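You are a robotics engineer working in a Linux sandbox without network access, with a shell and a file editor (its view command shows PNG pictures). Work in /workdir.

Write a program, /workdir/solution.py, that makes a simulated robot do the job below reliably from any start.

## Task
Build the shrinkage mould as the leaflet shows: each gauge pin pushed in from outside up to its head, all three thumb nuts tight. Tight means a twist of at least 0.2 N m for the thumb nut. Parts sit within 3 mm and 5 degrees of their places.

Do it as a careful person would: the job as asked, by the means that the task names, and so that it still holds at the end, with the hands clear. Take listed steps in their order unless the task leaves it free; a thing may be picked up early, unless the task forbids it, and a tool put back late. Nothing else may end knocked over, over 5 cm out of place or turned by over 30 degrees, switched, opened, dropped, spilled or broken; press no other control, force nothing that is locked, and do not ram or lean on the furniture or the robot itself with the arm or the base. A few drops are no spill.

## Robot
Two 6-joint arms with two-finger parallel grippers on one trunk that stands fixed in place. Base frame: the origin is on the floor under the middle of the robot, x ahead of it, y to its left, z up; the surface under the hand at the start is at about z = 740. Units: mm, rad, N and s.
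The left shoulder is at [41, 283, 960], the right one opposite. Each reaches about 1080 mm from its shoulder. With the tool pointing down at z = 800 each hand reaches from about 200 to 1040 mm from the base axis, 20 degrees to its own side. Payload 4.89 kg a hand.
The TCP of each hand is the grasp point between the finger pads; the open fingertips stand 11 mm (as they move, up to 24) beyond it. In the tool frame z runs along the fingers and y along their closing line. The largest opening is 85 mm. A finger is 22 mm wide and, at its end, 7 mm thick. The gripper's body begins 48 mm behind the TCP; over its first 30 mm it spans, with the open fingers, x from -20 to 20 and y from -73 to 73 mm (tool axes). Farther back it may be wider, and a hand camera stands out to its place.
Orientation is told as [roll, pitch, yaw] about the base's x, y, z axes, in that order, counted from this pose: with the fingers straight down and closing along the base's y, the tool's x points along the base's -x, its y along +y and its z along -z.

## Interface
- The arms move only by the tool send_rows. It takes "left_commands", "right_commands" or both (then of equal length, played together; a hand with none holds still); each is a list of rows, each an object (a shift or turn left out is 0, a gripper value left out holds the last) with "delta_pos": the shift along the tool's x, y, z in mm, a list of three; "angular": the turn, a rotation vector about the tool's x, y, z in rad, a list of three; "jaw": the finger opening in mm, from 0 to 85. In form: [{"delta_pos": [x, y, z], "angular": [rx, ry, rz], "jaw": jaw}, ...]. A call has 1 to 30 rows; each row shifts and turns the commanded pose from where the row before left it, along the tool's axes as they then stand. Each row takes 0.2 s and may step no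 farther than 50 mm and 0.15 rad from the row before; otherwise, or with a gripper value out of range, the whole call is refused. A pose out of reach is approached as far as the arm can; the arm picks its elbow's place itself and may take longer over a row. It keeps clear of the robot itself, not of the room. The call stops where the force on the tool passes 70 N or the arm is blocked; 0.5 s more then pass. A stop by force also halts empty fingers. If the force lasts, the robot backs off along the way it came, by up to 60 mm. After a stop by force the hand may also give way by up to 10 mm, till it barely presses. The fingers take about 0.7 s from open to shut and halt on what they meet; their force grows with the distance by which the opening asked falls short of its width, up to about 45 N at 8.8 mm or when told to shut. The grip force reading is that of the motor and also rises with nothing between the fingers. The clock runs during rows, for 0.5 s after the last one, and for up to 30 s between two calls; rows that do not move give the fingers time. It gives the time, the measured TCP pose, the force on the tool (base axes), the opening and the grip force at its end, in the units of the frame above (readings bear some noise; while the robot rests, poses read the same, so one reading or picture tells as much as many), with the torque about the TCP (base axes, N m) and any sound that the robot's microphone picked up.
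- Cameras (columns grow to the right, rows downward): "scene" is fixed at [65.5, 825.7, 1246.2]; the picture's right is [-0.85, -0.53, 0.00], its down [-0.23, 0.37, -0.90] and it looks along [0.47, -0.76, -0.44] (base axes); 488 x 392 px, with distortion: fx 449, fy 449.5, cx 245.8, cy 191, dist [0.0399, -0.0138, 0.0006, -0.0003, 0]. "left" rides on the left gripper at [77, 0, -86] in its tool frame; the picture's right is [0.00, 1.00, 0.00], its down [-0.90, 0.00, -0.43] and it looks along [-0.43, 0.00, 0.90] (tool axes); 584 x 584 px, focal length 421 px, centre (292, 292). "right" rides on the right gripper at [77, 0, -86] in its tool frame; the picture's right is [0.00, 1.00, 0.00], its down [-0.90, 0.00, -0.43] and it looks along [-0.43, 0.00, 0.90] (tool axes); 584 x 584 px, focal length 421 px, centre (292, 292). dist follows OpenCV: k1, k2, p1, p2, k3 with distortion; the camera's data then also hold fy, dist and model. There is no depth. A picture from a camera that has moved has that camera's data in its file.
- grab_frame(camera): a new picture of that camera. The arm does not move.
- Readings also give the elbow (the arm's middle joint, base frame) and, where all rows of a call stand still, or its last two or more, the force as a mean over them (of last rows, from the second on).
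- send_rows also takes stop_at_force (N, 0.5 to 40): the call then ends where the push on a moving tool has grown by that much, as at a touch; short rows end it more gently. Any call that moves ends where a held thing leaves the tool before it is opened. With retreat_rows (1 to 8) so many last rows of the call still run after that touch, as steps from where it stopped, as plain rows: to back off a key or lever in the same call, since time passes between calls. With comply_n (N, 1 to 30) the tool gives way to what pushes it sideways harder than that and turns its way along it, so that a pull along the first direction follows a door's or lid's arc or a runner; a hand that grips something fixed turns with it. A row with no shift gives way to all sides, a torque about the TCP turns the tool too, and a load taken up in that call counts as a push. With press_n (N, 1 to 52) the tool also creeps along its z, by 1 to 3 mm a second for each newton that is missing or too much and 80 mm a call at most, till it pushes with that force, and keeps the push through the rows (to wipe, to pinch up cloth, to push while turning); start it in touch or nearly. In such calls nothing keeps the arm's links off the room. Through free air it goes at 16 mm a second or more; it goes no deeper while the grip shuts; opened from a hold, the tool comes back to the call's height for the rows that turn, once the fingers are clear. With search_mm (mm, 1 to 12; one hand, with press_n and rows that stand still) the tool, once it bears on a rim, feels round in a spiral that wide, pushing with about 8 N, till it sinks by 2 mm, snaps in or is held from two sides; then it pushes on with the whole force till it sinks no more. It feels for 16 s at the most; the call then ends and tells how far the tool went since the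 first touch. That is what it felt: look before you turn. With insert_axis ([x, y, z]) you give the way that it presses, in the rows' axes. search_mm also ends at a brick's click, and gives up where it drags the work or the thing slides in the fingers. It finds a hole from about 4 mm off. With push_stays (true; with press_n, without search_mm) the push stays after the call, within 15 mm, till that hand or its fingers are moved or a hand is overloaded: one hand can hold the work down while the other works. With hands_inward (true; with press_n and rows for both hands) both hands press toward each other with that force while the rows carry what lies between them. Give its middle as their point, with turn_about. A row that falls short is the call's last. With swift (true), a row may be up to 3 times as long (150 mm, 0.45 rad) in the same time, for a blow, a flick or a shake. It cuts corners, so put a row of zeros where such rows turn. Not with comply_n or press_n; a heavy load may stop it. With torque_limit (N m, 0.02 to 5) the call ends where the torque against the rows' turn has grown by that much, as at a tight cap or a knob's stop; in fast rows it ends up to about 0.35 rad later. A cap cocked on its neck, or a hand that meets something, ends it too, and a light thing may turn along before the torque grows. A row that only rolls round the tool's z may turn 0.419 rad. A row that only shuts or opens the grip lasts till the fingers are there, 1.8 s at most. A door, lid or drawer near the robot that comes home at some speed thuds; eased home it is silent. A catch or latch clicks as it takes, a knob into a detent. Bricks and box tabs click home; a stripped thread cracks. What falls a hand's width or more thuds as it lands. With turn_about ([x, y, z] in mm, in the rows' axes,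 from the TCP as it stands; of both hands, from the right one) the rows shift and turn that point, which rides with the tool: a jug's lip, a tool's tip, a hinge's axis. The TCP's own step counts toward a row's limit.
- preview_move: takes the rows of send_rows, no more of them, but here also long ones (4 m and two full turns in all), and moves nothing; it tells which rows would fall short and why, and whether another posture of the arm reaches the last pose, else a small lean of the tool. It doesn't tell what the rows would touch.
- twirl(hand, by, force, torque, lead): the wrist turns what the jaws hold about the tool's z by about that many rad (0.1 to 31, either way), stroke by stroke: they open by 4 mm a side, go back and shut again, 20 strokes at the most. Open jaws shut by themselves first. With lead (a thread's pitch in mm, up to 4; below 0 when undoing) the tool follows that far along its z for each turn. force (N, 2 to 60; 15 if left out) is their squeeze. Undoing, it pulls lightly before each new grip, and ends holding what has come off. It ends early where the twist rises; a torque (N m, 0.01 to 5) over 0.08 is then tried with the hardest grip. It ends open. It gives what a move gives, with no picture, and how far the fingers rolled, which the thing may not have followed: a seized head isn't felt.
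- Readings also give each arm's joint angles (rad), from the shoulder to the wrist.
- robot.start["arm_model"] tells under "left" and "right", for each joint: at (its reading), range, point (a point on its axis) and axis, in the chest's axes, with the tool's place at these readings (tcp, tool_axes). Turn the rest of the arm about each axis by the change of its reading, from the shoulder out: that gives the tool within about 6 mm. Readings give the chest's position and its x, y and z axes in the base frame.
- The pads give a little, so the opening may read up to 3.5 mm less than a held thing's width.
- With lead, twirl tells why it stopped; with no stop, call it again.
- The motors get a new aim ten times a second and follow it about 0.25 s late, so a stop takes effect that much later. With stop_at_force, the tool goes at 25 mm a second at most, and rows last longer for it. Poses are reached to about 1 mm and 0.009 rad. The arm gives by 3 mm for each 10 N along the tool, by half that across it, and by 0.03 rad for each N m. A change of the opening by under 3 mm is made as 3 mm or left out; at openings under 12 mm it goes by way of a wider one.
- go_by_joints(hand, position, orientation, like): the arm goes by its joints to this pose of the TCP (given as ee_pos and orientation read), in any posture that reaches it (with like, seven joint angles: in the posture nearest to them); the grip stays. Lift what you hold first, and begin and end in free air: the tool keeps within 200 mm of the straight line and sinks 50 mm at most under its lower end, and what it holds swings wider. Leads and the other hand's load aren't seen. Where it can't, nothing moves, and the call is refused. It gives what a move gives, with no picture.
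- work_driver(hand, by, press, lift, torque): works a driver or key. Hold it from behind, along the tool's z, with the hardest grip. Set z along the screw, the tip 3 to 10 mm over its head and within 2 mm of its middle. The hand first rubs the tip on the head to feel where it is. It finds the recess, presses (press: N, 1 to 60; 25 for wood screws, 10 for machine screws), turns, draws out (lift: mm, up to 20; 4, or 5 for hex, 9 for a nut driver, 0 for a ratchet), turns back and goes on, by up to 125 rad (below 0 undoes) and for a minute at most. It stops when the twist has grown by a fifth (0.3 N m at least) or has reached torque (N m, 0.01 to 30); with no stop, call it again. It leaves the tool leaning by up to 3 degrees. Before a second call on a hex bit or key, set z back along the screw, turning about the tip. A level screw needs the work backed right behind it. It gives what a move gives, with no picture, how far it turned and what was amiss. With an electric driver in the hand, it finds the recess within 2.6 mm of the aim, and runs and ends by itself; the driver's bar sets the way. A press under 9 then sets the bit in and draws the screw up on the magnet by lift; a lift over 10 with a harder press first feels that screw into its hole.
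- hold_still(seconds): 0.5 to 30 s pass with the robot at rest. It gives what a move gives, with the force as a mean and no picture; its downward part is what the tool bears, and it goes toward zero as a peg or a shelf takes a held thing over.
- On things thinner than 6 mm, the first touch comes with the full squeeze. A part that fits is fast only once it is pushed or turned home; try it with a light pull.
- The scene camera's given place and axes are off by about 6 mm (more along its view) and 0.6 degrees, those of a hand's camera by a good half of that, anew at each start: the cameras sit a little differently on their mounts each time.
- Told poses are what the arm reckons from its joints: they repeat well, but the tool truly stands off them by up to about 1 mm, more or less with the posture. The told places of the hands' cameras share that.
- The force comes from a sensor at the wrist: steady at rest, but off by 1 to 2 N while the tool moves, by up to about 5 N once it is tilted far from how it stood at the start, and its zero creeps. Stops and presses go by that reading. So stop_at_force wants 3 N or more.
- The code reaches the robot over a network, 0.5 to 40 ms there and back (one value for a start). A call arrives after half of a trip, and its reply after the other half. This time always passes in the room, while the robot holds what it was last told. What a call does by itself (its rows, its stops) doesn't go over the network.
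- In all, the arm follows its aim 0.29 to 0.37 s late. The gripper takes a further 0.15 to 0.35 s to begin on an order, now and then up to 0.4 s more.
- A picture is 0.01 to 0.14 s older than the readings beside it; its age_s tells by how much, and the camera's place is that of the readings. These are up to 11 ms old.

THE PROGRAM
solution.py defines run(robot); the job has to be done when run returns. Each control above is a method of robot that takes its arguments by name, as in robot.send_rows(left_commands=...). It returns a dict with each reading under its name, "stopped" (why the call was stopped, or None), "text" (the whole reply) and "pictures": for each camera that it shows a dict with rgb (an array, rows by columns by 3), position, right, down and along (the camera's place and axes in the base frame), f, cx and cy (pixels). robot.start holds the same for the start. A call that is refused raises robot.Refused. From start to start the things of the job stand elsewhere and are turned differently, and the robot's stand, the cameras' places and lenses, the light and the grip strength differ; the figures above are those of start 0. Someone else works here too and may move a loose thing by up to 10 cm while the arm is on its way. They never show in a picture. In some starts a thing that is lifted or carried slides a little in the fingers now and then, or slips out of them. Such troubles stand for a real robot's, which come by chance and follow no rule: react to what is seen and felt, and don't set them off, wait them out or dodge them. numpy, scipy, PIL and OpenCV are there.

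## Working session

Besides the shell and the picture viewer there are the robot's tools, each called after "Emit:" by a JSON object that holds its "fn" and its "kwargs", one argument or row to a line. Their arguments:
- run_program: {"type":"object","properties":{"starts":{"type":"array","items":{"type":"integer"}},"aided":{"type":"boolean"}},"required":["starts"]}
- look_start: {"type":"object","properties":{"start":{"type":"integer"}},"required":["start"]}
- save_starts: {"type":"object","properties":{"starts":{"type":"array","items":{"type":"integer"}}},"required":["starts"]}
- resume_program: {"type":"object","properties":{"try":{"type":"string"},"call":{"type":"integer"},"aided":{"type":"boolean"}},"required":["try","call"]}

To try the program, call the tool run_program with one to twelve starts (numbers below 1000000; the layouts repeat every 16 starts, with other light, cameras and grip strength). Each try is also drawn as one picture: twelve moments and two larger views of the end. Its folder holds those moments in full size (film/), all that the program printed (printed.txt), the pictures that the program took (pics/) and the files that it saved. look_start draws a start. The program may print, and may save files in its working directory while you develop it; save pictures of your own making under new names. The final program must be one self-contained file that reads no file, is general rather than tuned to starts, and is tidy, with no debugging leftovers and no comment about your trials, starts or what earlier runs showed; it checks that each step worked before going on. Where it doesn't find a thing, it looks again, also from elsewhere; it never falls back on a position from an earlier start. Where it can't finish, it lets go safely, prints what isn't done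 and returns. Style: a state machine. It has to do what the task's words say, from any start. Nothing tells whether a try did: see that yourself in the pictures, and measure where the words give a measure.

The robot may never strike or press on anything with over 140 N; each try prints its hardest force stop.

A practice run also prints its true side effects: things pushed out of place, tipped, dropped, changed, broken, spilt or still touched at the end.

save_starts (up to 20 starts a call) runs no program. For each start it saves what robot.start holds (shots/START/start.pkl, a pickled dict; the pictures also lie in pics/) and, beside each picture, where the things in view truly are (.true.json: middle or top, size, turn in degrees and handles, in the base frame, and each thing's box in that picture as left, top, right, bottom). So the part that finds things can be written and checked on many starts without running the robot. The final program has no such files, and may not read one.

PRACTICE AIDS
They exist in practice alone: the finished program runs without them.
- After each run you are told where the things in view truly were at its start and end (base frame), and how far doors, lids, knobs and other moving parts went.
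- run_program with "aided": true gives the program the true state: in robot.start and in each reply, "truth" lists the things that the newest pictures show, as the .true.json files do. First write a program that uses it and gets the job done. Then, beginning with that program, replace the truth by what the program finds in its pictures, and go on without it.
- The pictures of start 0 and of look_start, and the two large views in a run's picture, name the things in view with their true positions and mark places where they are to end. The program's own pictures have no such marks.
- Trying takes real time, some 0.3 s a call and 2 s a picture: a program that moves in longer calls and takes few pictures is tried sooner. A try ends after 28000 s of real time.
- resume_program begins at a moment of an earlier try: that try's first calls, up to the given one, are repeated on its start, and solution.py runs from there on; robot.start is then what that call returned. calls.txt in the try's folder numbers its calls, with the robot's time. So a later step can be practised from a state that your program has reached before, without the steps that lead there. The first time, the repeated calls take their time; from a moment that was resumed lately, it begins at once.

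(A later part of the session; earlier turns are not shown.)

```bash
cd /workdir; cat src/00_head.py src/10_geometry.py src/20_gripper.py
```

```text
"""Builds the shrinkage mould: walls, end blocks, gauge pins, top frame, thumb nuts."""

import functools
import itertools
import math

import cv2
import numpy as np
from scipy.optimize import least_squares
from scipy.spatial import cKDTree
from scipy.spatial.transform import Rotation

LOOKS = ("any", "brass", "hole", "dark")


# --------------------------------------------------------------------------- geometry

X_AXIS, Y_AXIS, UP = np.eye(3)
TOOL_DOWN = np.diag([-1.0, 1.0, -1.0])
Z_TO_X = np.array([[0.0, 0.0, 1.0], [0.0, 1.0, 0.0], [-1.0, 0.0, 0.0]])


def turn(vector):
    """Rotation matrix of a rotation vector."""
    return cv2.Rodrigues(np.asarray(vector, float))[0]


def turn_of(matrix):
    """Rotation vector of a rotation matrix."""
    return Rotation.from_matrix(matrix).as_rotvec()


def about(axis, degrees):
    return turn(np.asarray(axis, float) * math.radians(degrees))


def unit(vector):
    return vector / (np.linalg.norm(vector, axis=-1, keepdims=True) + 1e-12)


def pose(place=(0, 0, 0), axes=None):
    matrix = np.eye(4)
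    matrix[:3, 3] = place
    if axes is not None:
        matrix[:3, :3] = axes
    return matrix


def inverse(T):
    return pose(-T[:3, :3].T @ T[:3, 3], T[:3, :3].T)


def carry(T, points):
    """Points of T's frame, told in the frame that T is told in."""
    return np.asarray(points, float) @ T[:3, :3].T + T[:3, 3]


def shifted(T, by):
    return pose(T[:3, 3] + by, T[:3, :3])


def heading(T):
    return math.degrees(math.atan2(T[1, 0], T[0, 0]))


def apart(A, B):
    return float(np.linalg.norm(A[:3, 3] - B[:3, 3]))


def angle_between(a, b):
    return math.degrees(math.acos(np.clip(unit(a) @ unit(b), -1, 1)))


def swing(a, b):
    """The least rotation that takes direction a to direction b."""
    return about(unit(np.cross(a, b)), angle_between(a, b))


class Solid:
    """A box, or with two radii a round body about its own z. `look` names the edges it shows."""

    def __init__(self, T, half, radii=None, look="any"):
        self.T, self.half, self.radii, self.look = T, np.asarray(half, float), radii, look

    def placed(self, T):
        return Solid(T @ self.T, self.half, self.radii, self.look)


def box(xs, ys, zs, look="any"):
    ends = np.array([xs, ys, zs], float)
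    return Solid(pose(ends.mean(1)), np.abs(ends[:, 1] - ends[:, 0]) / 2, None, look)


def post(x, y, zs, r0, r1=None, look="any"):
    radii = (r0, r0 if r1 is None else r1)
    mean = sum(radii) / 2
    return Solid(pose((x, y, sum(zs) / 2)), (mean, mean, (zs[1] - zs[0]) / 2), radii, look)


def rod(xs, r0, r1=None, look="any"):
    return post(0, 0, xs, r0, r1, look).placed(pose(axes=Z_TO_X))


class Bodies:
    """Many solids, packed for distance and sight tests."""

    def __init__(self, solids):
        self.axes = np.array([s.T[:3, :3] for s in solids]).reshape(-1, 3, 3)
        self.middle = np.array([s.T[:3, 3] for s in solids]).reshape(-1, 3)
        self.half = np.array([s.half for s in solids]).reshape(-1, 1, 3)
        self.round = np.array([s.radii is not None for s in solids], bool)

    def local(self, points, which=slice(None)):
        return (points[None] - self.middle[which, None]) @ self.axes[which]

    def distances(self, points, which=slice(None)):
        """Signed distance of each point (columns) from each solid (rows)."""
        q, half, rounds = np.abs(self.local(points, which)), self.half[which], self.round[which]
        q[rounds, :, 0] = np.hypot(q[rounds, :, 0], q[rounds, :, 1])
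        q[rounds, :, 1] = -1e3
        q -= half
        return np.sqrt((np.maximum(q, 0) ** 2).sum(2)) + np.minimum(q.max(2), 0)

    def clearance(self, points, limit):
        """Least distance of the points from the solids, capped at the limit."""
        low, high = points.min(0), points.max(0)
        near = self.distances(((low + high) / 2)[None])[:, 0] < np.linalg.norm(high - low) / 2 + limit
        return min(limit, float(self.distances(points, near).min())) if near.any() else limit

    def hide(self, eye, points, grow=0.0, until=1.0):
        """Which of the sight lines from the eye to the points pass through a solid."""
        origin = self.local(eye[None])
        way = self.local(points) - origin
        way[np.abs(way) < 1e-9] = 1e-9
        half = np.maximum(self.half + grow, 0.01)
        a, b = (-half - origin) / way, (half - origin) / way
        enter, leave = np.minimum(a, b), np.maximum(a, b)
        o, w = origin[self.round, :, :2], way[self.round, :, :2]
        ww, ow = (w * w).sum(2), (o * w).sum(2)
        spread = ow ** 2 - ww * ((o * o).sum(2) - half[self.round, :, 0] ** 2)
        root = np.sign(spread) * np.sqrt(np.abs(spread))
        enter[self.round, :, 0], leave[self.round, :, 0] = (-ow - root) / ww, (-ow + root) / ww
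        return (np.maximum(enter.max(2), 0) < np.minimum(leave.min(2), until)).any(0)


def skin(solid, step):
    """Points spread over a solid's surface."""
    ticks = [np.linspace(-h, h, max(2, int(math.ceil(2 * h / step)) + 1)) for h in solid.half]
    grid = np.stack(np.meshgrid(*ticks), -1).reshape(-1, 3)
    grid = grid[(np.abs(np.abs(grid) - solid.half) < 1e-6).any(1)]
    if solid.radii:
        grid[:, :2] = unit(grid[:, :2]) * np.abs(grid[:, :2]).max(1, keepdims=True)
    return carry(solid.T, grid)


class Shape:
    """Solids and holes (middle, outward normal, radius) in a thing's own frame."""

    def __init__(self, solids, holes=(), step=3.0):
        self.solids, self.holes, self.step = solids, holes, step
        self.bodies = Bodies(solids)
        self.skin = np.vstack([skin(s, 5.0) for s in solids])
        self.size = float(np.linalg.norm(self.skin, axis=1).max())

    def outline(self, eye):
        """The edges that show from the eye: points, tangents, points just inside, and looks."""
        pieces = []
        for solid in self.solids:
            if solid.look:
                edges = self.round_edges if solid.radii else self.box_edges
                for p, t, inner in edges(solid, carry(inverse(solid.T), eye)):
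                    pieces.append((carry(solid.T, p), t @ solid.T[:3, :3].T, carry(solid.T, inner),
                                   np.full(len(p), LOOKS.index(solid.look))))
        for middle, normal, radius in self.holes:
            if unit(eye - middle) @ normal > 0.3:
                a = unit(np.cross(normal, (0.3, 0.5, 0.8)))
                angles = np.linspace(0, 2 * np.pi, 14, endpoint=False)[:, None]
                spokes = a * np.cos(angles) + np.cross(normal, a) * np.sin(angles)
                pieces.append((middle + radius * spokes, np.cross(normal, spokes), middle + 0 * spokes,
                               np.full(len(spokes), LOOKS.index("hole"))))
        p, t, inner, look = (np.concatenate(column) for column in zip(*pieces))
        shown = ~self.bodies.hide(eye, p, -0.25)
        brass = look == LOOKS.index("brass")
        if brass.any():
            sight = unit(p - eye)
            out = unit(np.cross(t, sight))
            out *= np.sign((out * (p - inner)).sum(1, keepdims=True))
            golden = Bodies([s for s in self.solids if s.look == "brass"])
            shown &= ~(brass & golden.hide(eye, p + 0.6 * out, until=9.0))
        return p[shown], t[shown], inner[shown], look[shown]

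    def box_edges(self, solid, eye):
        for k in range(3):
            i, j = (k + 1) % 3, (k + 2) % 3
            count = int(np.clip(2 * solid.half[k] / self.step, 2, 30))
            for si, sj in itertools.product((-1, 1), repeat=2):
                if si * eye[i] > solid.half[i] or sj * eye[j] > solid.half[j]:
                    p = np.zeros((count, 3))
                    p[:, k] = ((np.arange(count) + 0.5) / count * 2 - 1) * solid.half[k]
                    inner = p.copy()
                    p[:, i], p[:, j] = si * solid.half[i], sj * solid.half[j]
                    yield p, np.tile(np.eye(3)[k], (count, 1)), inner

    def round_edges(self, solid, eye):
        (r0, r1), h = solid.radii, solid.half[2]
        bearing, reach = math.atan2(eye[1], eye[0]), math.hypot(eye[0], eye[1]) + 1e-9
        graze = math.acos(np.clip((r0 + (r1 - r0) * (eye[2] + h) / (2 * h)) / reach, -1, 1))
        count = int(np.clip(2 * h / self.step, 2, 30))
        share = ((np.arange(count) + 0.5) / count)[:, None]
        if 0 < graze < np.pi:
            for angle in (bearing - graze, bearing + graze):
                spoke = np.array([math.cos(angle), math.sin(angle), 0])
                a, b = r0 * spoke - h * UP, r1 * spoke + h * UP
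                p = a + share * (b - a)
                yield p, np.tile(unit(b - a), (count, 1)), p * UP
        for radius, z in ((r0, -h), (r1, h)):
            angles = np.linspace(0, 2 * np.pi, max(8, int(2 * np.pi * radius / self.step)), endpoint=False)
            spokes = np.stack([np.cos(angles), np.sin(angles), 0 * angles], 1)
            yield radius * spokes + z * UP, np.cross(UP, spokes), 0 * spokes


# --------------------------------------------------------------------------- the gripper

CAMERA_IN_TOOL = pose((77, 0, -86), np.array([[0, 1, 0], [-0.9026, 0, -0.4305], [-0.4305, 0, 0.9026]]).T)


def fingertip(jaw):
    """How far the fingertips stand beyond the TCP at this opening."""
    return math.sqrt(57.5 ** 2 - (jaw / 2 - 5.7) ** 2) - 33.0


def link(a, b, thick, wide):
    """A bar between two points (y, z) of the tool's middle plane."""
    a, b = np.array([0, *a], float), np.array([0, *b], float)
    along = unit(b - a)
    axes = np.column_stack([X_AXIS, np.cross(along, X_AXIS), along])
    return Solid(pose((a + b) / 2, axes), (wide / 2, thick / 2, (np.linalg.norm(b - a) + thick) / 2))


@functools.lru_cache(maxsize=None)
def finger_solids(jaw):
    tip, y = fingertip(jaw), jaw / 2
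    elbow = 68.0 - 9.0 * (1 - jaw / 85) ** 2, -88.0 + 30.0 * (1 - jaw / 85)
    solids = []
    for s in (-1, 1):
        solids += [box((-11, 11), (s * y, s * (y + 7)), (tip - 37.5, tip)),
                   box((-8, 8), (s * (y + 7), s * (y + 13)), (tip - 40, tip - 6)),
                   link((s * (y + 7.5), tip - 44), (s * 13.2, -77), 12, 36),
                   link((s * (y + 10), tip - 45), (s * (y + 25), tip - 51), 10, 14),
                   link((s * (y + 25), tip - 51), (s * elbow[0], elbow[1]), 11, 14)]
    return solids


HAND_SOLIDS = [box((-16, 16), (-40, 40), (-100, -56)), post(0, 0, (-190, -94), 39),
               box((-57, -30), (-21, 21), (-122, -77)), box((38, 103), (-22, 22), (-124, -77)),
               post(0, 0, (-300, -190), 48)]


@functools.lru_cache(maxsize=None)
def gripper_skin(jaw):
    fingers = finger_solids(jaw)
    return np.vstack([skin(s, 3.7 if i % 5 < 2 else 9.0) for i, s in enumerate(fingers)]
                     + [skin(s, 14.0) for s in HAND_SOLIDS])
```

```bash
cd /workdir; cat src/30_views.py src/40_parts.py
```

```text
# --------------------------------------------------------------------------- pictures

def sample(image, uv):
    """The image's values at an array of sub-pixel places."""
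    flat = uv.reshape(-1, 2).astype(np.float32)
    grid = np.zeros((-(-len(flat) // 1024) * 1024, 2), np.float32)
    grid[:len(flat)] = flat
    values = cv2.remap(image, grid.reshape(-1, 1024, 2), None, cv2.INTER_LINEAR, borderMode=cv2.BORDER_REPLICATE)
    return values.reshape(len(grid), -1)[:len(flat)].reshape(uv.shape[:-1] + image.shape[2:])


class Camera:
    """What has been learnt about a hand's camera: how it sits on its mount, and its colour cast."""

    def __init__(self):
        self.mount, self.gains = np.eye(4), np.ones(3, np.float32)

    def balance(self, pictures):
        """Takes the commonest bright colour, the bench's, for grey."""
        pixels = np.vstack([p[:340:4, ::4].reshape(-1, 3) for p in pictures]).astype(np.float32)
        level = pixels.mean(1)
        pixels = pixels[(level > np.percentile(level, 40)) & (pixels.max(1) < 250)]
        warmth = pixels[:, 0] / (pixels[:, 2] + 1)
        bench = np.median(pixels[warmth > np.median(warmth)], axis=0)
        self.gains = bench.mean() / bench


class View:
    """One picture of a hand's camera, with the pose it was taken from."""

    def __init__(self, picture, camera, jaw):
        self.rgb, self.camera, self.jaw = picture["rgb"], camera, round(jaw)
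        self.f, self.centre = picture["f"], np.array([picture["cx"], picture["cy"]]) - 0.5
        axes = np.column_stack([picture["right"], picture["down"], picture["along"]])
        self.told = pose(picture["position"], Rotation.from_matrix(axes).as_matrix())
        self.tool = self.told @ inverse(CAMERA_IN_TOOL)
        self.fingers = Bodies([s.placed(self.tool) for s in finger_solids(self.jaw) + HAND_SOLIDS[:1]])

    @property
    def T(self):
        return self.told @ self.camera.mount

    @property
    def eye(self):
        return self.T[:3, 3]

    def project(self, points):
        T = self.T
        q = (points - T[:3, 3]) @ T[:3, :3]
        return q[..., :2] / np.maximum(q[..., 2:], 1e-3) * self.f + self.centre

    def on_level(self, uv, z):
        """Where the sight lines of these pixels meet the level z."""
        rays = np.concatenate([(uv - self.centre) / self.f, np.ones(uv.shape[:-1] + (1,))], -1) @ self.T[:3, :3].T
        return self.eye + rays * ((z - self.eye[2]) / np.minimum(rays[..., 2:], -1e-3))

    def within(self, uv, border=2):
        return ((uv > border) & (uv < np.array(self.rgb.shape[1::-1]) - 1 - border)).all(-1)

    def colour(self):
        return cv2.GaussianBlur(self.rgb.astype(np.float32) * self.camera.gains, (0, 0), 0.7)

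    def grey(self):
        return self.colour.mean(2)

    def light(self):
        return np.log(self.grey + 6)

    def brass(self):
        r, g, b = cv2.split(self.colour + 6)
        return np.log(np.minimum(r, (r + g) / 2) / b)

    def green(self):
        r, g, b = cv2.split(self.colour + 6)
        return np.log(g / np.maximum(r, (r + b) / 2))

    def open(self):
        """1 where the picture shows the room and not the hand itself."""
        mask = np.ones(self.rgb.shape[:2], np.float32)
        to_camera = inverse(CAMERA_IN_TOOL @ self.camera.mount)
        for solid in finger_solids(self.jaw) + HAND_SOLIDS[:1]:
            q = carry(to_camera @ solid.T, np.array(list(itertools.product((-1, 1), repeat=3))) * (solid.half + 2))
            uv = q[:, :2] / np.maximum(q[:, 2:], 5) * self.f + self.centre
            cv2.fillConvexPoly(mask, cv2.convexHull(uv.astype(np.int32)), 0)
        mask[[0, -1]], mask[:, [0, -1]] = 0, 0
        return mask

    def sees(self, points):
        return sample(self.open, self.project(points)) > 0.99


def seek_edges(view, shape, T, reach, blockers):
    """Looks across a shape's outline for the picture's edges.

    Gives the outline's points, their normals in the picture, the offsets of the edges found
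    (pixels) and how sharp each one is (0 to 1)."""
    p, t, inner, look = shape.outline(carry(inverse(T), view.eye))
    world = carry(T, p)
    uv = view.project(world)
    along = view.project(carry(T, p + 0.1 * t)) - uv
    usable = view.within(uv, 3) & (np.linalg.norm(along, axis=1) > 0.02)
    usable &= ~view.fingers.hide(view.eye, world, 0.3, 0.995)
    if blockers is not None:
        usable &= ~blockers.hide(view.eye, world, until=0.99)
    if not usable.any():
        return None
    p, uv, look, along = p[usable], uv[usable], look[usable], unit(along[usable])
    normal = along[:, ::-1] * (1, -1)
    normal *= np.where(((uv - view.project(carry(T, inner[usable]))) * normal).sum(1) < 0, -1, 1)[:, None]
    steps = np.arange(-reach - 1.5, reach + 1.51, 0.5)
    grid = (uv[:, None, None] + steps[:, None, None] * normal[:, None, None]
            + np.array([-1.2, 0, 1.2])[:, None] * along[:, None, None])
    colour = sample(view.colour, grid).mean(2)
    rise = colour[:, 4:] - colour[:, :-4]
    level = np.maximum(colour.mean((1, 2)), 25)[:, None]
    slope = np.sqrt((rise ** 2).mean(2)) / level
    signed = look >= LOOKS.index("hole")
    slope[signed] = (rise.mean(2) / level)[signed]
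    golden = look == LOOKS.index("brass")
    if golden.any():
        brass = sample(view.brass, grid[golden]).mean(2)
        slope[golden] = (brass[:, :-4] - brass[:, 4:]) * 0.6
    steps = steps[3:-3]
    before, here, after = slope[:, :-2], slope[:, 1:-1], slope[:, 2:]
    peaks = np.where((here >= before) & (here > after) & (here > 0), here, 0)
    best = (np.sqrt(peaks) * np.exp(-0.5 * (steps / (0.8 * reach)) ** 2)).argmax(1)
    rows = np.arange(len(p))
    a, b, c = before[rows, best], here[rows, best], after[rows, best]
    offset = steps[best] + 0.5 * np.clip(0.5 * (a - c) / np.minimum(a - 2 * b + c, -1e-6), -0.5, 0.5)
    sharp = np.clip((peaks[rows, best] - 0.025) / 0.08, 0, 1)
    return p, normal, offset, sharp


def nudged(T, change, frame):
    """T, shifted and turned about its own origin by six amounts (mm, degrees) along a frame's axes."""
    return pose(T[:3, 3] + frame @ change[:3], turn(frame @ np.radians(change[3:])) @ T[:3, :3])


def fit_edges(views, shape, T, freedom, reaches=(5, 3, 2, 2), frame=np.eye(3), blockers=None):
    """Moves a shape until its outline lies on the edges in the views.

    `freedom` holds how far it may be expected to shift and turn (mm, degrees) along the frame's
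    axes. Gives the pose and the share of the outline that the pictures bear out."""
    freedom = np.asarray(freedom, float)
    total = np.zeros(6)
    for reach in reaches:
        slopes, offsets, weights = [], [], []
        for view in views:
            found = seek_edges(view, shape, T, reach, blockers)
            if found is not None:
                p, normal, offset, sharp = found
                uv = view.project(carry(T, p))
                slopes.append(np.stack([((view.project(carry(nudged(T, 0.01 * e, frame), p)) - uv) * normal).sum(1)
                                        for e in np.eye(6)], 1) * (100 * freedom))
                offsets.append(offset)
                weights.append(sharp)
        if not offsets:
            return T, 0.0
        J, r, w = np.vstack(slopes), np.concatenate(offsets), np.concatenate(weights)
        step = np.zeros(6)
        for scale in (reach, reach / 2, reach / 3, reach / 4, reach / 4):
            trust = w / (1 + ((r - J @ step) / scale) ** 2) ** 2
            step = np.linalg.solve(J.T @ (J * trust[:, None]) + np.eye(6), J.T @ (trust * r) - total)
        total += step
        T = nudged(T, step * freedom, frame)
    return T, float((w * np.exp(-0.5 * (r - J @ step) ** 2)).sum() / max(len(w), 30))


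# --------------------------------------------------------------------------- the things of the job

BENCH = 740.0
PLATE, DOWEL_TOP, DOWEL_MIDDLE, WALL_TOP, STUD_TOP, LUG = 16.0, 26.0, 20.7, 56.0, 76.0, 6.0
WALL_ROWS, CELL_ROWS = (-75, -25, 25, 75), (-50, 0, 50)
STUDS = ((0, 110), (-60, -110), (60, -110))
DOWELS = np.array([(x, y, DOWEL_MIDDLE) for x in (-60, 60) for y in WALL_ROWS]
                  + [(x, y + e, DOWEL_MIDDLE) for x in (-89, 89) for y in CELL_ROWS for e in (-12, 12)])
LEAFLET_LEAN = pose((0, 0, 4), about(Y_AXIS, 29.5))


def bores(places, radius, both_ends=True):
    """The mouths of holes that run along the last nonzero coordinate of their places."""
    mouths = []
    for place in np.array(places, float):
        normal = np.eye(3)[np.flatnonzero(place)[-1]]
        mouths.append((place, normal, radius))
        if both_ends:
            mouths.append((place - 2 * normal * (place @ normal), -normal, radius))
    return mouths


def stud_solids(x, y):
    return [post(x, y, (PLATE, WALL_TOP), 7.5), post(x, y, (WALL_TOP, STUD_TOP), 3.8)]


SHAPES = {
    "wall": Shape([box((-98, 98), (-5, 5), (-20, 20))], bores([(-60, 0, 20), (60, 0, 20)], 2.3), 5.0),
    "block": Shape([box((-19.5, 19.5), (-9, 9), (-20, 20))],
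                   bores([(-12, 0, 20), (12, 0, 20)], 2.3) + bores([(0, 9, 0)], 3.1)),
    "pin": Shape([rod((-7.5, 7.5), 7.6, look="brass"), rod((7.5, 36.5), 2.8), rod((36.5, 40.5), 2.8, 1.1)], step=2.0),
    "nut": Shape([rod((-5, 5), 13.1, look="brass"), rod((5, 25), 7.5, look="brass"),
                  rod((25, 30), 10.3, look="brass")], step=2.5),
    "frame": Shape([box((-81, 81), (y - 2.4, y + 2.4), (0, 28)) for y in WALL_ROWS]
                   + [box((s * 81, s * 86), (-77.5, 77.5), (0, 28)) for s in (-1, 1)]
                   + [box((x - 15, x + 15), (np.sign(y) * 77.5, np.sign(y) * 123), (0, LUG)) for x, y in STUDS],
                   bores([(x, y, LUG) for x, y in STUDS], 4.6, False), 7.0),
    "base": Shape([box((-115, 115), (-125, 125), (0, PLATE))] + [s for x, y in STUDS for s in stud_solids(x, y)]
                  + [post(x, y, (PLATE, DOWEL_TOP), 2, look=None) for x, y, _ in DOWELS], step=4.0),
    "tray": Shape([box((-124, 124), (-28, 28), (0, 8))]
                  + [box((x - 3.5, x + 3.5), (-7.5, 7.5), (8, 19), look=None) for x in (-102, -22, 58)], step=7.0),
    "rack": Shape([box((-100, 100), (-85, 85), (0, 8))]
                  + [box((x - 7, x + 7), (y - 10, y + 10), (8, 22), look=None)
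                     for x in (-75, 75) for y in (-69, -23, 23, 69)], step=7.0),
    "leaflet": Shape([box((0, 2), (-210, 210), (0, 300)).placed(LEAFLET_LEAN),
                      box((-0.5, 0), (-197.5, -106.5), (15, 114)).placed(LEAFLET_LEAN),
                      box((20, 170), (-210, 210), (0, 30), look=None)], step=7.0),
}

SLOTS = {
    "wall": [pose((0, y, PLATE + 20)) for y in WALL_ROWS],
    "block": [pose((s * 89, y, PLATE + 20), about(UP, 90)) for s in (-1, 1) for y in CELL_ROWS],
    "pin": [pose((s * 105.5, y, PLATE + 20), about(UP, 90 + 90 * s)) for s in (-1, 1) for y in CELL_ROWS],
    "frame": [pose((0, 0, WALL_TOP))],
    "nut": [pose((x, y, WALL_TOP + LUG + 30), about(Y_AXIS, 90)) for x, y in STUDS],
}


class Thing:
    def __init__(self, kind, T, score=1.0):
        self.kind, self.T, self.score = kind, T, score
        self.shape = SHAPES[kind]

    @property
    def place(self):
        return self.T[:3, 3]

    def solids(self):
        return [s.placed(self.T) for s in self.shape.solids]


def bodies_of(things):
    return Bodies([s for thing in things for s in thing.solids()]) if things else None


def level_pose(x, y, z, yaw):
    return pose((x, y, z), about(UP, yaw))
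```

```bash
cd /workdir; cat src/50_finding.py; cat dev/t1.py dev/util.py dev/xlib.py
```

```text
# --------------------------------------------------------------------------- finding things

BENCH_AREA = (260, 1120, -720, 720)


class Plan:
    """A grid over part of the bench, on which the views are laid together at a chosen level."""

    def __init__(self, views, area, cell):
        self.views, self.cell = views, cell
        self.xy = np.stack(np.meshgrid(np.arange(area[0], area[1], cell), np.arange(area[2], area[3], cell)), -1)

    def layers(self, channel, z):
        points = np.concatenate([self.xy, np.full(self.xy.shape[:2] + (1,), z)], -1)
        for view in self.views:
            uv = view.project(points)
            shown = sample(view.open, uv) > 0.99
            if shown.any():
                yield view, sample(channel(view), uv), shown

    def mean(self, channel, z):
        """The mean of the views at this level, and where any of them shows it."""
        total, count = np.zeros((2,) + self.xy.shape[:2], np.float32)
        for _, layer, shown in self.layers(channel, z):
            total += layer * shown
            count += shown
        return total / np.maximum(count, 1), count > 0

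    def edges(self, z):
        """The views' mean change of brightness across x and across y, per cell, at this level."""
        total, count = np.zeros((2,) + self.xy.shape[:2], np.float32), 1e-3
        for _, layer, shown in self.layers(lambda view: view.light, z):
            shown = cv2.erode(shown.astype(np.uint8), np.ones((5, 5)))
            smooth = cv2.GaussianBlur(layer, (0, 0), 0.7)
            total += [cv2.Sobel(smooth, cv2.CV_32F, 1 - k, k) * shown / 4 for k in (0, 1)]
            count = count + shown
        return total / count.astype(np.float32)

    def sweep(self, probes, yaws, count, gap):
        """The best places (score, x, y, yaw) for a pattern. probes(yaw) gives (map, offsets) pairs."""
        best = np.full(self.xy.shape[:2], -9, np.float32)
        best_yaw, (rows, columns) = np.zeros_like(best), best.shape
        for yaw in yaws:
            total, number = np.zeros_like(best), 0
            for values, offsets in probes(yaw):
                cells = np.rint(np.asarray(offsets) @ about(UP, yaw)[:2, :2].T / self.cell).astype(int)
                pad = np.abs(cells).max()
                padded = np.pad(values, pad)
                for i, j in cells + pad:
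                    total += padded[j:j + rows, i:i + columns]
                number += len(cells)
            total /= number
            best_yaw[total > best] = yaw
            np.maximum(best, total, out=best)
        found = []
        for _ in range(count):
            j, i = np.unravel_index(best.argmax(), best.shape)
            found.append((float(best[j, i]), *self.xy[j, i], float(best_yaw[j, i])))
            cv2.circle(best, (int(i), int(j)), int(gap / self.cell), -9, -1)
        return found

    def rectangles(self, size, z, count, dark=False, step=3):
        """The best places for a level rectangle of this size at the level z."""
        gx, gy = self.edges(z)
        a, b = (np.linspace(-0.42 * s, 0.42 * s, int(np.clip(s / 10, 4, 12))) for s in size)

        def probes(yaw):
            c, s = math.cos(math.radians(yaw)), math.sin(math.radians(yaw))
            for across, side in ((gx * c + gy * s, 0), (gy * c - gx * s, 1)):
                for sign in (-1, 1):
                    rise = across * sign if dark else np.abs(across)
                    yield (np.clip(rise / 0.2, -0.5, 1),
                           [(x, sign * size[1] / 2) for x in a] if side else [(sign * size[0] / 2, y) for y in b])

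        return self.sweep(probes, np.arange(0, 180, step), count, min(size) / 2)


def facing(views, T, most=4):
    """The nearest views that show a place."""
    place = T[:3, 3]
    showing = [v for v in views if v.within(v.project(place), 5)]
    return sorted(showing, key=lambda v: np.linalg.norm(v.eye - place) * (1 if v.sees(place[None])[0] else 2))[:most]


def distinct(things, gap, least):
    """The best-fitting things, no two of them nearer than the gap."""
    kept = []
    for thing in sorted(things, key=lambda t: -t.score):
        if thing.score > least and all(apart(thing.T, other.T) > gap for other in kept):
            kept.append(thing)
    return kept


def inside(area, place):
    return area[0] < place[0] < area[1] and area[2] < place[1] < area[3]


def dowel_spots(view):
    """The middles of the small brass spots in a view."""
    backdrop = cv2.medianBlur(np.clip(view.brass * 128 + 128, 0, 255).astype(np.uint8), 41) / 128 - 1
    rise = (view.brass - backdrop) * view.open
    count, labels, boxes, _ = cv2.connectedComponentsWithStats((rise > 0.22).astype(np.uint8))
    spots = []
    for label in range(1, count):
        x, y, w, h, area = boxes[label]
        window = np.s_[max(y - 3, 0):y + h + 3, max(x - 3, 0):x + w + 3]
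        if 5 < area < 700 and view.open[window].all():
            own = labels[window] == label
            near = cv2.dilate(own.astype(np.uint8), np.ones((5, 5)))
            weight = np.clip((rise[window] / np.percentile(rise[window][own], 80) - 0.25) / 0.45, 0, 1) * near
            rows, columns = np.mgrid[window]
            spots.append(np.array([(weight * columns).sum(), (weight * rows).sum()]) / weight.sum())
    return np.array(spots).reshape(-1, 2)


def find_dowel_pattern(views):
    """The bare base's pose from its dowels, or None. It may be out by a half turn."""
    best, best_votes = None, 9
    for view in views:
        spots = view.on_level(dowel_spots(view), BENCH + DOWEL_MIDDLE)[:80, :2]
        for yaw in range(0, 180, 2) if len(spots) > 9 else ():
            origins = (spots[:, None] - (DOWELS @ about(UP, yaw).T)[None, :, :2]).reshape(-1, 2)
            votes = cKDTree(origins).query_ball_point(origins, 4.0, return_length=True)
            if votes.max() > best_votes:
                best, best_votes = level_pose(*origins[votes.argmax()], BENCH, yaw), votes.max()
    return best


def calibrate(camera, views, base):
    """Learns how a camera sits on its mount from views of the dowels. Gives the base's pose or None."""
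    spots = [dowel_spots(view) for view in views]
    start = np.r_[camera.mount[:3, 3], np.degrees(turn_of(camera.mount[:3, :3])), base[:3, 3], heading(base)]

    def misses(x, matches):
        camera.mount = pose(x[:3], turn(np.radians(x[3:6])))
        dowels = carry(level_pose(*x[6:]), DOWELS)
        seen = [(view.project(dowels[index]) - uv).ravel() for view, index, uv in matches]
        return np.concatenate(seen + [x[:3] / 20, x[3:6] / 2, [(x[8] - BENCH) / 2]])

    x, matches = start, []
    for reach in (9, 5, 2.5, 1.5):
        misses(x, matches)
        dowels, matches = carry(level_pose(*x[6:]), DOWELS), []
        for view, uv in zip(views, spots):
            if len(uv):
                gaps, nearest = cKDTree(uv).query(view.project(dowels))
                index = np.flatnonzero(gaps * np.linalg.norm(dowels - view.eye, axis=1) / view.f < reach)
                if len(index) > 4:
                    matches.append((view, index, uv[nearest[index]]))
        x = least_squares(misses, x, args=(matches,), loss="soft_l1", f_scale=0.5).x
    spread = np.median(np.abs(misses(x, matches)))
    if len(matches) < 3 or sum(len(m[1]) for m in matches) < 40 or spread > 0.6:
        misses(start, [])
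        return None
    return level_pose(*x[6:])


def stud_side(views, base):
    """The base's pose with the half turn settled by its studs."""
    studs = Shape([s for x, y in STUDS for s in stud_solids(x, y)])
    ways = [base, base @ pose(axes=about(UP, 180))]
    return max(ways, key=lambda T: fit_edges(views, studs, T, (0.3, 0.3, 0.3, 0, 0, 0.1), (2,))[1])


def hole_depth(light, reach):
    """How much darker each cell is than the darkest of eight round it."""
    angles = np.arange(8) * np.pi / 4
    ring = [cv2.warpAffine(light, np.float32([[1, 0, reach * math.cos(a)], [0, 1, reach * math.sin(a)]]),
                           light.shape[::-1], borderMode=cv2.BORDER_REPLICATE) for a in angles]
    return np.min(ring, axis=0) - light


def holes_show(views, thing):
    """How darkly the fainter of a wall's or block's two upper holes shows in the views."""
    angles = np.arange(8) * np.pi / 4
    ring = np.vstack([np.zeros(3), 3.9 * np.stack([np.cos(angles), np.sin(angles), 0 * angles], 1)])
    depths = []
    for middle, _, _ in thing.shape.holes[0:4:2]:
        points = carry(thing.T, middle + ring)
        light = [sample(v.light, v.project(points)) for v in views if v.sees(points).all()]
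        depths.append(np.median([values[1:].min() - values[0] for values in light]) if light else 0)
    return min(depths)


def find_standing(kind, views, area, blockers=None):
    """Walls or end blocks that stand upright, found by the two holes in their tops."""
    pitch, slack = (120, 5.0) if kind == "wall" else (24, 2.0)
    top, guesses = BENCH + 44, []
    plan = Plan(views, area, 0.9)
    for view, light, shown in plan.layers(lambda v: v.light, top):
        depth = hole_depth(light, 3.9 / plan.cell) * shown
        holes = plan.xy[(depth > 0.16) & (depth == cv2.dilate(depth, np.ones((7, 7))))]
        for i, j in cKDTree(holes).query_pairs(pitch + slack) if len(holes) else ():
            way = holes[j] - holes[i]
            if np.linalg.norm(way) > pitch - slack:
                uv = view.project(np.c_[holes[[i, j]], (top, top)])
                for z in (BENCH + 40, BENCH + 48):
                    guess = level_pose(*view.on_level(uv, z).mean(0) - 20 * UP, math.degrees(math.atan2(*way[::-1])))
                    thing = Thing(kind, guess)
                    near = facing(views, guess)
                    thing.score = fit_edges(near, thing.shape, guess, (1, 1, 1, 0, 0, 1), (3,), blockers=blockers)[1]
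                    guesses.append(thing)
    things = []
    for thing in distinct(guesses, 3, 0.25)[:16]:
        thing = refit(thing, facing(views, thing.T), blockers)
        if holes_show(facing(views, thing.T), thing) > 0.12 and BENCH + 14 < thing.place[2] < BENCH + 70:
            things.append(thing)
    return distinct(things, 10, 0.4)


FREEDOM = {"wall": (3, 3, 3, 0.3, 2, 2), "block": (3, 3, 3, 0.5, 0.5, 4), "frame": (4, 4, 1, 0, 0, 2),
           "pin": (3, 3, 3, 0, 6, 8), "nut": (3, 3, 3, 0, 5, 8), "tray": (4, 4, 0, 0, 0, 2),
           "rack": (4, 4, 0, 0, 0, 2), "leaflet": (6, 6, 0, 0, 0, 2), "base": (4, 4, 0.5, 0, 0, 2)}


def level_frame(T):
    """Axes with z up and x under the pose's x."""
    return about(UP, heading(T))


def refit(thing, views, blockers=None, reaches=(4, 3, 2, 2)):
    T, score = fit_edges(views, thing.shape, thing.T, FREEDOM[thing.kind], reaches, level_frame(thing.T), blockers)
    return Thing(thing.kind, T, score)


def brassy(view):
    return np.clip((view.brass - 0.25) / 0.3, 0, 1)


def brass_spots(views, area):
    """Places on the bench where a pin's head or a nut may be."""
    plan, spots = Plan(views, area, 1.5), []
    for z in (BENCH + 12, BENCH + 28, BENCH + 60):
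        cover = cv2.GaussianBlur(plan.mean(brassy, z)[0], (0, 0), 4.5 / plan.cell)
        peaks = (cover > 0.45) & (cover == cv2.dilate(cover, np.ones((9, 9))))
        spots += [(value, np.r_[xy, z]) for value, xy in zip(cover[peaks], plan.xy[peaks])]
    kept = []
    for _, spot in sorted(spots, key=lambda s: -s[0] + s[1][2] / 400):
        if all(np.linalg.norm((spot - other)[:2]) > 11 for other in kept):
            kept.append(spot)
    return kept


def across(view, points, axes):
    """Directions square to the axes and to the view's sight lines."""
    return unit(np.cross(axes, points - view.eye))


def mean_in_views(views, values_in):
    """Mean over the views of what values_in(view) gives as (values, where they count)."""
    total, count = 0, 0
    for view in views:
        values, shown = values_in(view)
        total, count = total + values * shown, count + shown
    return total / np.maximum(count, 1)


def axis_pose(place, axis):
    """A pose whose x lies along the axis and whose y is level."""
    side = unit(np.cross(UP, axis)) if abs(axis[2]) < 0.999 else Y_AXIS
    return pose(place, np.column_stack([axis, side, np.cross(axis, side)]))


def directions(yaws, rises):
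    yaw, rise = (np.radians(a).ravel() for a in np.meshgrid(yaws, rises))
    return np.stack([np.cos(yaw) * np.cos(rise), np.sin(yaw) * np.cos(rise), np.sin(rise)], 1)


def brass_match(views, shape, places, axes):
    """How well a round part's brass, and no other brass beside it, shows at each of these poses."""
    rods = [(s.T[0, 3] + k * s.half[2], s.half[0]) for s in shape.solids if s.look == "brass" for k in (-0.6, 0.6)]
    along, radius = (np.repeat(column, 5) for column in np.array(rods).T)
    out = np.tile([-1, 0, 0, 0, 1], len(rods)) * 3 + np.tile([-1, -0.7, 0, 0.7, 1], len(rods)) * radius
    wanted = np.tile([-1, 1, 1, 1, -1], len(rods))

    def values_in(view):
        spine = places[:, None] + along[:, None] * axes[:, None]
        uv = view.project(spine + out[:, None] * across(view, spine, axes[:, None]))
        return (2 * sample(brassy(view), uv) - 1) * wanted, sample(view.open, uv) > 0.99

    return mean_in_views(views, values_in).mean(1)


def shaft_match(views, places, axes):
    """How plainly a pin's steel shaft shows from each of these heads along each of these axes."""
    along, out = np.arange(13, 35, 3.0), np.arange(-4.5, 4.6, 1.5)

    def values_in(view):
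        spine = places[:, None] + along[:, None] * axes[:, None]
        uv = view.project(spine[:, :, None] + out[:, None] * across(view, spine, axes[:, None])[:, :, None])
        light = sample(view.light, uv)
        bar = light - (light[..., :1] + (light[..., -1:] - light[..., :1]) * np.linspace(0, 1, len(out)))
        usual = np.median(bar, axis=1)
        steady = np.ptp(usual, axis=1) - 1.5 * np.abs(bar - usual[:, None]).mean((1, 2))
        steady -= 0.5 * np.abs(np.median(light[..., 0] - light[..., -1], axis=1))
        return np.minimum(steady, 0.6) - sample(brassy(view), uv).mean((1, 2)), (sample(view.open, uv) > 0.99).all((1, 2))

    return mean_in_views(views, values_in)


def fit_nut(views, spot, blockers):
    shape = SHAPES["nut"]
    axes = np.vstack([directions(range(0, 360, 12), [-6]), -UP, UP])
    steps = np.array(list(itertools.product(range(-15, 16, 3), range(-15, 16, 3), [0])))
    places = (spot + steps)[:, None] + 0 * axes
    places[..., 2] = max(spot[2] - 12, BENCH) + np.r_[np.full(len(axes) - 2, 13.5), 30, 5]
    places, axes = places.reshape(-1, 3), np.tile(axes, (len(steps), 1))
    match = brass_match(views, shape, places, axes)
    fits = []
    for upright in (False, True):
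        best = np.where((np.abs(axes[:, 2]) > 0.9) == upright, match, -1).argmax()
        if match[best] > 0.4:
            fits.append(refit(Thing("nut", axis_pose(places[best], axes[best])), views, blockers, (6, 4, 3, 2)))
    return max(fits, key=lambda thing: thing.score, default=None)


def fit_pin(views, spot, blockers):
    shape = SHAPES["pin"]
    steps = np.array(list(itertools.product(range(-4, 5, 2), range(-4, 5, 2), range(-4, 17, 4))))
    heads = np.repeat(spot + steps, 2, axis=0)
    match = brass_match(views, shape, heads, np.tile(np.eye(3)[:2], (len(steps), 1))).reshape(-1, 2).mean(1)
    ball = Shape([rod((-7.5, 7.5), 7.6, look="brass")], step=2.0)
    head = (spot + steps)[(match - 0.004 * steps[:, 2]).argmax()]
    head = fit_edges(views, ball, pose(head), (3, 3, 2, 0, 0, 0), (5, 3), blockers=blockers)[0][:3, 3]
    axes = np.vstack([directions(range(0, 360, 4), (-10, 0, 10, 22, 35, 50, 70)), UP])
    plain = shaft_match(views, head + 0 * axes, axes) - 0.08 * np.abs(axes[:, 2])
    if plain.max() < 0.04:
        return None
    return refit(Thing("pin", axis_pose(head, axes[plain.argmax()])), views, blockers, (3, 2, 2))


def find_brass(views, area, blockers=None):
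    """Thumb nuts and gauge pins."""
    spots = [(spot, facing(views, pose(spot), 3)) for spot in brass_spots(views, area)]
    nuts = distinct(filter(None, (fit_nut(near, spot, blockers) for spot, near in spots)), 18, 0.45)
    taken = bodies_of(nuts)
    pins = (fit_pin(near, spot, blockers) for spot, near in spots
            if taken is None or taken.clearance(spot[None], 9) > 5)
    return nuts + distinct(filter(None, pins), 12, 0.35)


def find_frame(views, area):
    plan, shape = Plan(views, area, 3.0), SHAPES["frame"]
    top, lugs = (plan.mean(lambda v: np.clip((v.green - 0.12) / 0.15, 0, 1), BENCH + z)[0] for z in (26, 6))
    ribs = [(x, y) for x in range(-70, 71, 35) for y in WALL_ROWS] + [(x, y) for x in (-83, 83) for y in CELL_ROWS]
    cells = [(x, y) for x in (-50, 0, 50) for y in CELL_ROWS]
    ears = [(x + e, y) for x, y in STUDS for e in (-9, 9)]
    probes = [(top, ribs), (-top, cells), (lugs, ears), (-lugs, [(x, -y) for x, y in ears])]
    score, x, y, yaw = plan.sweep(lambda _: probes, range(0, 360, 3), 1, 100)[0]
    T = level_pose(x, y, BENCH, yaw)
    return distinct([refit(Thing("frame", T), facing(views, T), None, (6, 4, 3, 2))], 0, 0.35) if score > 0.25 else []


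def find_plates(kind, views, area, blockers=None):
    """The wall rack, or the pin trays: dark plates that only have to be kept clear of."""
    size = 2 * SHAPES[kind].solids[0].half[:2]
    things = []
    for _, x, y, yaw in Plan(views, area, 3.0).rectangles(size, BENCH + 8, 6 if kind == "tray" else 3, True):
        T = level_pose(x, y, BENCH, yaw)
        things.append(refit(Thing(kind, T), facing(views, T, 5), blockers))
    return distinct(things, size[1], 0.45)


def clip_side(views, tray):
    """The tray with the half turn settled by its clips."""
    clips = Shape([Solid(s.T, s.half) for s in tray.shape.solids[1:]])
    ways = [tray.T, tray.T @ pose(axes=about(UP, 180))]
    near = facing(views, tray.T)
    return Thing("tray", max(ways, key=lambda T: fit_edges(near, clips, T, (1, 1, 0, 0, 0, 0.1), (3, 2))[1]))


def find_leaflet(views):
    """The leaflet, found by the dark picture at its lower right."""
    plan = Plan(views, BENCH_AREA, 4.0)
    rows = {5: (0, 1), 25: (1, 1), 65: (1, 1), 104: (1, 1), 122: (0, 1)}
    probes = []
    for height, (dark, _) in rows.items():
        x, _, z = carry(LEAFLET_LEAN, (0, 0, height))
        light, shown = plan.mean(lambda v: np.clip((v.light - np.median(v.light[::4, ::4]) + 0.45) / 0.25, -1, 1), BENCH + z)
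        probes.append((-light if dark else light, [(x, y) for y in (-188, -152, -116)]))
        if dark:
            probes.append((light, [(x, -205), (x, -98)]))
    things = []
    for _, x, y, yaw in plan.sweep(lambda _: probes, range(-40, 41, 4), 6, 25):
        T = level_pose(x, y, BENCH, yaw)
        near = facing(views, T @ pose((40, -150, 60)))
        things.append(refit(Thing("leaflet", T), near, None, (10, 7, 5, 3, 2)))
    return distinct(things, 999, 0.3)
from util import *
def truth(s):
    t={}
    for c in ['scene','left','right']:
        for th in json.load(open(f'shots/{s%16}/pics/000_{c}.true.json'))['things']: t[(th['name'],tuple(th['centre']))]=th
    return list(t.values())
NM={'wall':'mould wall','block':'end block','pin':'gauge pin','base':'mould base'}
def report(things,s):
    tr=truth(s); out={}
    for t in things:
        c=carry(t.T,(16.5,0,0)) if t.kind=='pin' else t.place
        m=[q for q in tr if q['name']==NM.get(t.kind) and np.linalg.norm((q['centre']-c)[:2])<12]
        if m:
            q=m[0]; tr.remove(q); dy=(heading(t.T)-q['yaw']+(90 if t.kind=='block' else 0)+90)%180-90
            if t.kind=='pin': dy=(heading(t.T)-q['yaw'])%360-180
            d='%.2f(%.0f,%.0f,%.0f|%.0f'%(t.score,*(c-q['centre']),dy)+(' r%.0f'%np.degrees(np.arcsin(t.T[2,0])) if t.kind=='pin' else '')+')'
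        else: d='%.2f[%.0f,%.0f,%.0f y%.0f r%.0f]'%(t.score,*t.place,heading(t.T),np.degrees(np.arcsin(t.T[2,0])))
        out.setdefault(t.kind,[]).append(d)
    for k,v in out.items(): print('  ',k,len(v),' '.join(v))
    for q in tr: print('   MISSED',q['name'],q['centre'])
if __name__=='__main__':
  for s in map(int,sys.argv[1:]):
    cams={h:Camera() for h in('right','left')}; V={}; t0=time.time(); tt=[]
    for h in cams:
        P=[picture(f) for f in sorted(glob.glob(f'runs/005_start{s}/pics/*_{h}.png'))[1:]]
        cams[h].balance([p['rgb'] for p in P[:6]]); V[h]=[View(p,cams[h],85) for p in P]
    sv=V['right'][:6]+V['left'][:6]
    base=find_dowel_pattern(sv); tt.append(time.time())
    for h in cams:
        b=calibrate(cams[h],V[h],base); print(s,h,b[:3,3],'%.2f'%heading(b),cams[h].mount[:3,3],turn_of(cams[h].mount[:3,:3])*1e3,cams[h].gains)
    things=[Thing('base',stud_side(V['left'][6:],b))]; tt.append(time.time())
    for f in (lambda:find_standing('wall',sv,BENCH_AREA),lambda:find_standing('block',sv,BENCH_AREA),lambda:find_brass(sv,BENCH_AREA),lambda:find_frame(sv,BENCH_AREA),
      lambda:find_plates('rack',sv,BENCH_AREA,bodies_of(things)),lambda:[clip_side(sv,t) for t in find_plates('tray',sv,BENCH_AREA,bodies_of(things))],lambda:find_leaflet(sv)):
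        things+=f(); tt.append(time.time())
    report(things,s); print('   t',np.diff([t0]+tt))
    tile([draw(v,[(t.shape,t.T) for t in things]) for v in (sv[1],sv[2],sv[4],sv[7],sv[9],sv[10])],3,f'view/s{s}.png')
import sys,glob,json,time; sys.path.insert(0,'/workdir/dev')
from sol import *
np.set_printoptions(precision=2,suppress=True,linewidth=200)
def picture(f):
    c=json.load(open(f[:-4]+'.json')); c['rgb']=cv2.imread(f)[:,:,::-1].copy(); return c
def draw(view,items,im=None,sc=1):
    if im is None: im=cv2.resize(view.rgb[:,:,::-1],None,fx=sc,fy=sc,interpolation=cv2.INTER_CUBIC)
    for shape,T,*c in items:
        p,t,i,l=shape.outline(carry(inverse(T),view.eye))
        for u in (view.project(carry(T,p))+.5)*sc-.5:
            if abs(u).max()<1e4: cv2.circle(im,(int(u[0]*16),int(u[1]*16)),12,c[0] if c else (0,0,255),-1,cv2.LINE_AA,4)
    return im
def crop(view,items,T,r,size=400):
    uv=view.project(T[:3,3]); rad=r*view.f/np.linalg.norm(T[:3,3]-view.eye); sc=size/(2*rad)
    M=np.array([[sc,0,size/2-uv[0]*sc],[0,sc,size/2-uv[1]*sc]])
    im=cv2.warpAffine(view.rgb[:,:,::-1].copy(),M,(size,size),flags=cv2.INTER_CUBIC)
    for shape,TT,*c in items:
        p,t,i,l=shape.outline(carry(inverse(TT),view.eye))
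        for u in view.project(carry(TT,p))*sc+M[:,2]:
            if abs(u).max()<1e4: cv2.circle(im,(int(u[0]*16),int(u[1]*16)),14,c[0] if c else (0,0,255),-1,cv2.LINE_AA,4)
    return im
def tile(ims,cols,out):
    ims=list(ims)
    while len(ims)%cols: ims.append(np.zeros_like(ims[0]))
    cv2.imwrite(out,np.vstack([np.hstack(ims[i:i+cols]) for i in range(0,len(ims),cols)]))
def ortho(view,T,xs,ys,s,grid=10):
    u,v=np.meshgrid(np.arange(xs[0],xs[1],1/s),np.arange(ys[1],ys[0],-1/s))
    o=sample(view.rgb[:,:,::-1].astype('f'),view.project(carry(T,np.stack([u,v,0*u],-1)))).astype('uint8')
    g=o.copy()
    for k in range(-(-xs[0]//grid)*grid,xs[1],grid): cv2.line(g,(int((k-xs[0])*s),0),(int((k-xs[0])*s),9999),(0,0,255) if k%(5*grid)==0 else (0,200,200),1)
    for k in range(-(-ys[0]//grid)*grid,ys[1],grid): cv2.line(g,(0,int((ys[1]-k)*s)),(9999,int((ys[1]-k)*s)),(0,0,255) if k%(5*grid)==0 else (0,200,200),1)
    return cv2.addWeighted(o,.6,g,.4,0)
def measure(views,make,params,T,free,iters=(6,4,3,2,2,1.5)):
    """fits shape parameters and pose"""
    params=np.array(params,float); free=np.array(free,float)
    for reach in iters:
        sh=make(params); obs=[]
        for v in views:
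            f=seek_edges(v,sh,T,reach,None)
            if f is not None: obs.append((v,)+f)
        def pts(sh2,sh):  # map outline points with the nearest solid/hole
            return
        J=[];r=[];w=[]
        for v,p,n,o,s in obs:
            e=carry(inverse(T),v.eye); uv=v.project(carry(T,p)); cols=[]
            for k in range(6): cols.append(((v.project(carry(nudged(T,0.01*np.eye(6)[k],np.eye(3)),p))-uv)*n).sum(1)*100*free[k])
            p0=sh.outline(e)[0]; idx=np.linalg.norm(p[:,None]-p0[None],axis=2).argmin(1)
            for k in range(len(params)):
                q=params.copy(); q[k]+=1e-4; p1=make(q).outline(e)[0]
                cols.append(((v.project(carry(T,p1[idx]))-uv)*n).sum(1)*1e4*3 if len(p1)==len(p0) else 0*o)
            J.append(np.stack(cols,1)); r.append(o); w.append(s)
        J=np.vstack(J); r=np.concatenate(r); w=np.concatenate(w); st=np.zeros(J.shape[1])
        for scale in (reach,reach/2,reach/3,reach/4):
            tr=w/(1+((r-J@st)/scale)**2)**2; st=np.linalg.solve(J.T@(J*tr[:,None])+np.eye(len(st)),J.T@(tr*r))
        T=nudged(T,st[:6]*free,np.eye(3)); params+=st[6:]*3
    return params,T,(w*np.exp(-.5*(r-J@st)**2)).mean()
import numpy as np, cv2, time, pickle
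from scipy.spatial.transform import Rotation as Rot
R0=np.diag([-1.,1.,-1.])
def rpy2R(o): return Rot.from_euler('xyz',o).as_matrix()@R0
def R2rpy(R): return Rot.from_matrix(R@R0).as_euler('xyz')
def rz(a): return Rot.from_rotvec([0,0,a]).as_matrix()
def ry(a): return Rot.from_rotvec([0,a,0]).as_matrix()
def rx(a): return Rot.from_rotvec([a,0,0]).as_matrix()
def down(yaw,pitch=0,roll=0): return rz(np.radians(yaw))@ry(np.radians(pitch))@rx(np.radians(roll))@R0
np.set_printoptions(precision=3,suppress=True,linewidth=200)
class X:
    def __init__(s,robot):
        s.r=robot; s.last=robot.start; s.st=dict(robot.start); s.n=0; s.pics=[]
    def upd(s,rep):
        s.last=rep; s.st.update(rep); return rep
    def pose(s,h): return np.array(s.st[h+'_ee_pos'],float),rpy2R(s.st[h+'_orientation'])
    def rows(s,h,p,R,jaw=None,step=45,astep=0.14):
        p0,Ra=s.pose(h); p=np.array(p,float)
        if R is None: R=Ra
        rv=Rot.from_matrix(Ra.T@R).as_rotvec()
        n=int(max(1,np.ceil(np.linalg.norm(p-p0)/step),np.ceil(np.linalg.norm(rv)/astep)))
        rows=[]
        for i in range(n):
            Ri=Ra@Rot.from_rotvec(rv*i/n).as_matrix()
            r={'delta_pos':(Ri.T@(p-p0)/n).tolist(),'angular':(rv/n).tolist()}
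            if jaw is not None: r['jaw']=float(jaw)
            rows.append(r)
        return rows
    def move(s,h,p,R=None,jaw=None,step=45,astep=0.14,tail=0,quiet=False,**kw):
        if R is None: R=s.pose(h)[1]
        rows=s.rows(h,p,R,jaw,step,astep)+[{}]*tail
        for i in range(0,len(rows),30):
            rep=s.upd(s.r.send_rows(**{h+'_commands':rows[i:i+30]},**kw))
            if rep['stopped']: break
        p1,R1=s.pose(h)
        if not quiet: print('move',h,np.array(p,float),'err',p1-p,Rot.from_matrix(R1@R.T).as_rotvec(),'F',rep[h+'_ft_force'],'w',rep[h+'_width'],'t',rep['clock'],rep['stopped'] or '')
        return rep
    def jaw(s,h,w):
        rep=s.upd(s.r.send_rows(**{h+'_commands':[{'jaw':float(w)}]}))
        print('jaw',w,rep[h+'_width'],rep[h+'_grasp_force'],rep[h+'_ft_force'],rep['clock'],rep['stopped'] or '')
        return rep
    def pic(s,c):
        rep=s.upd(s.r.grab_frame(camera=c)); return rep['pictures'][c]
```

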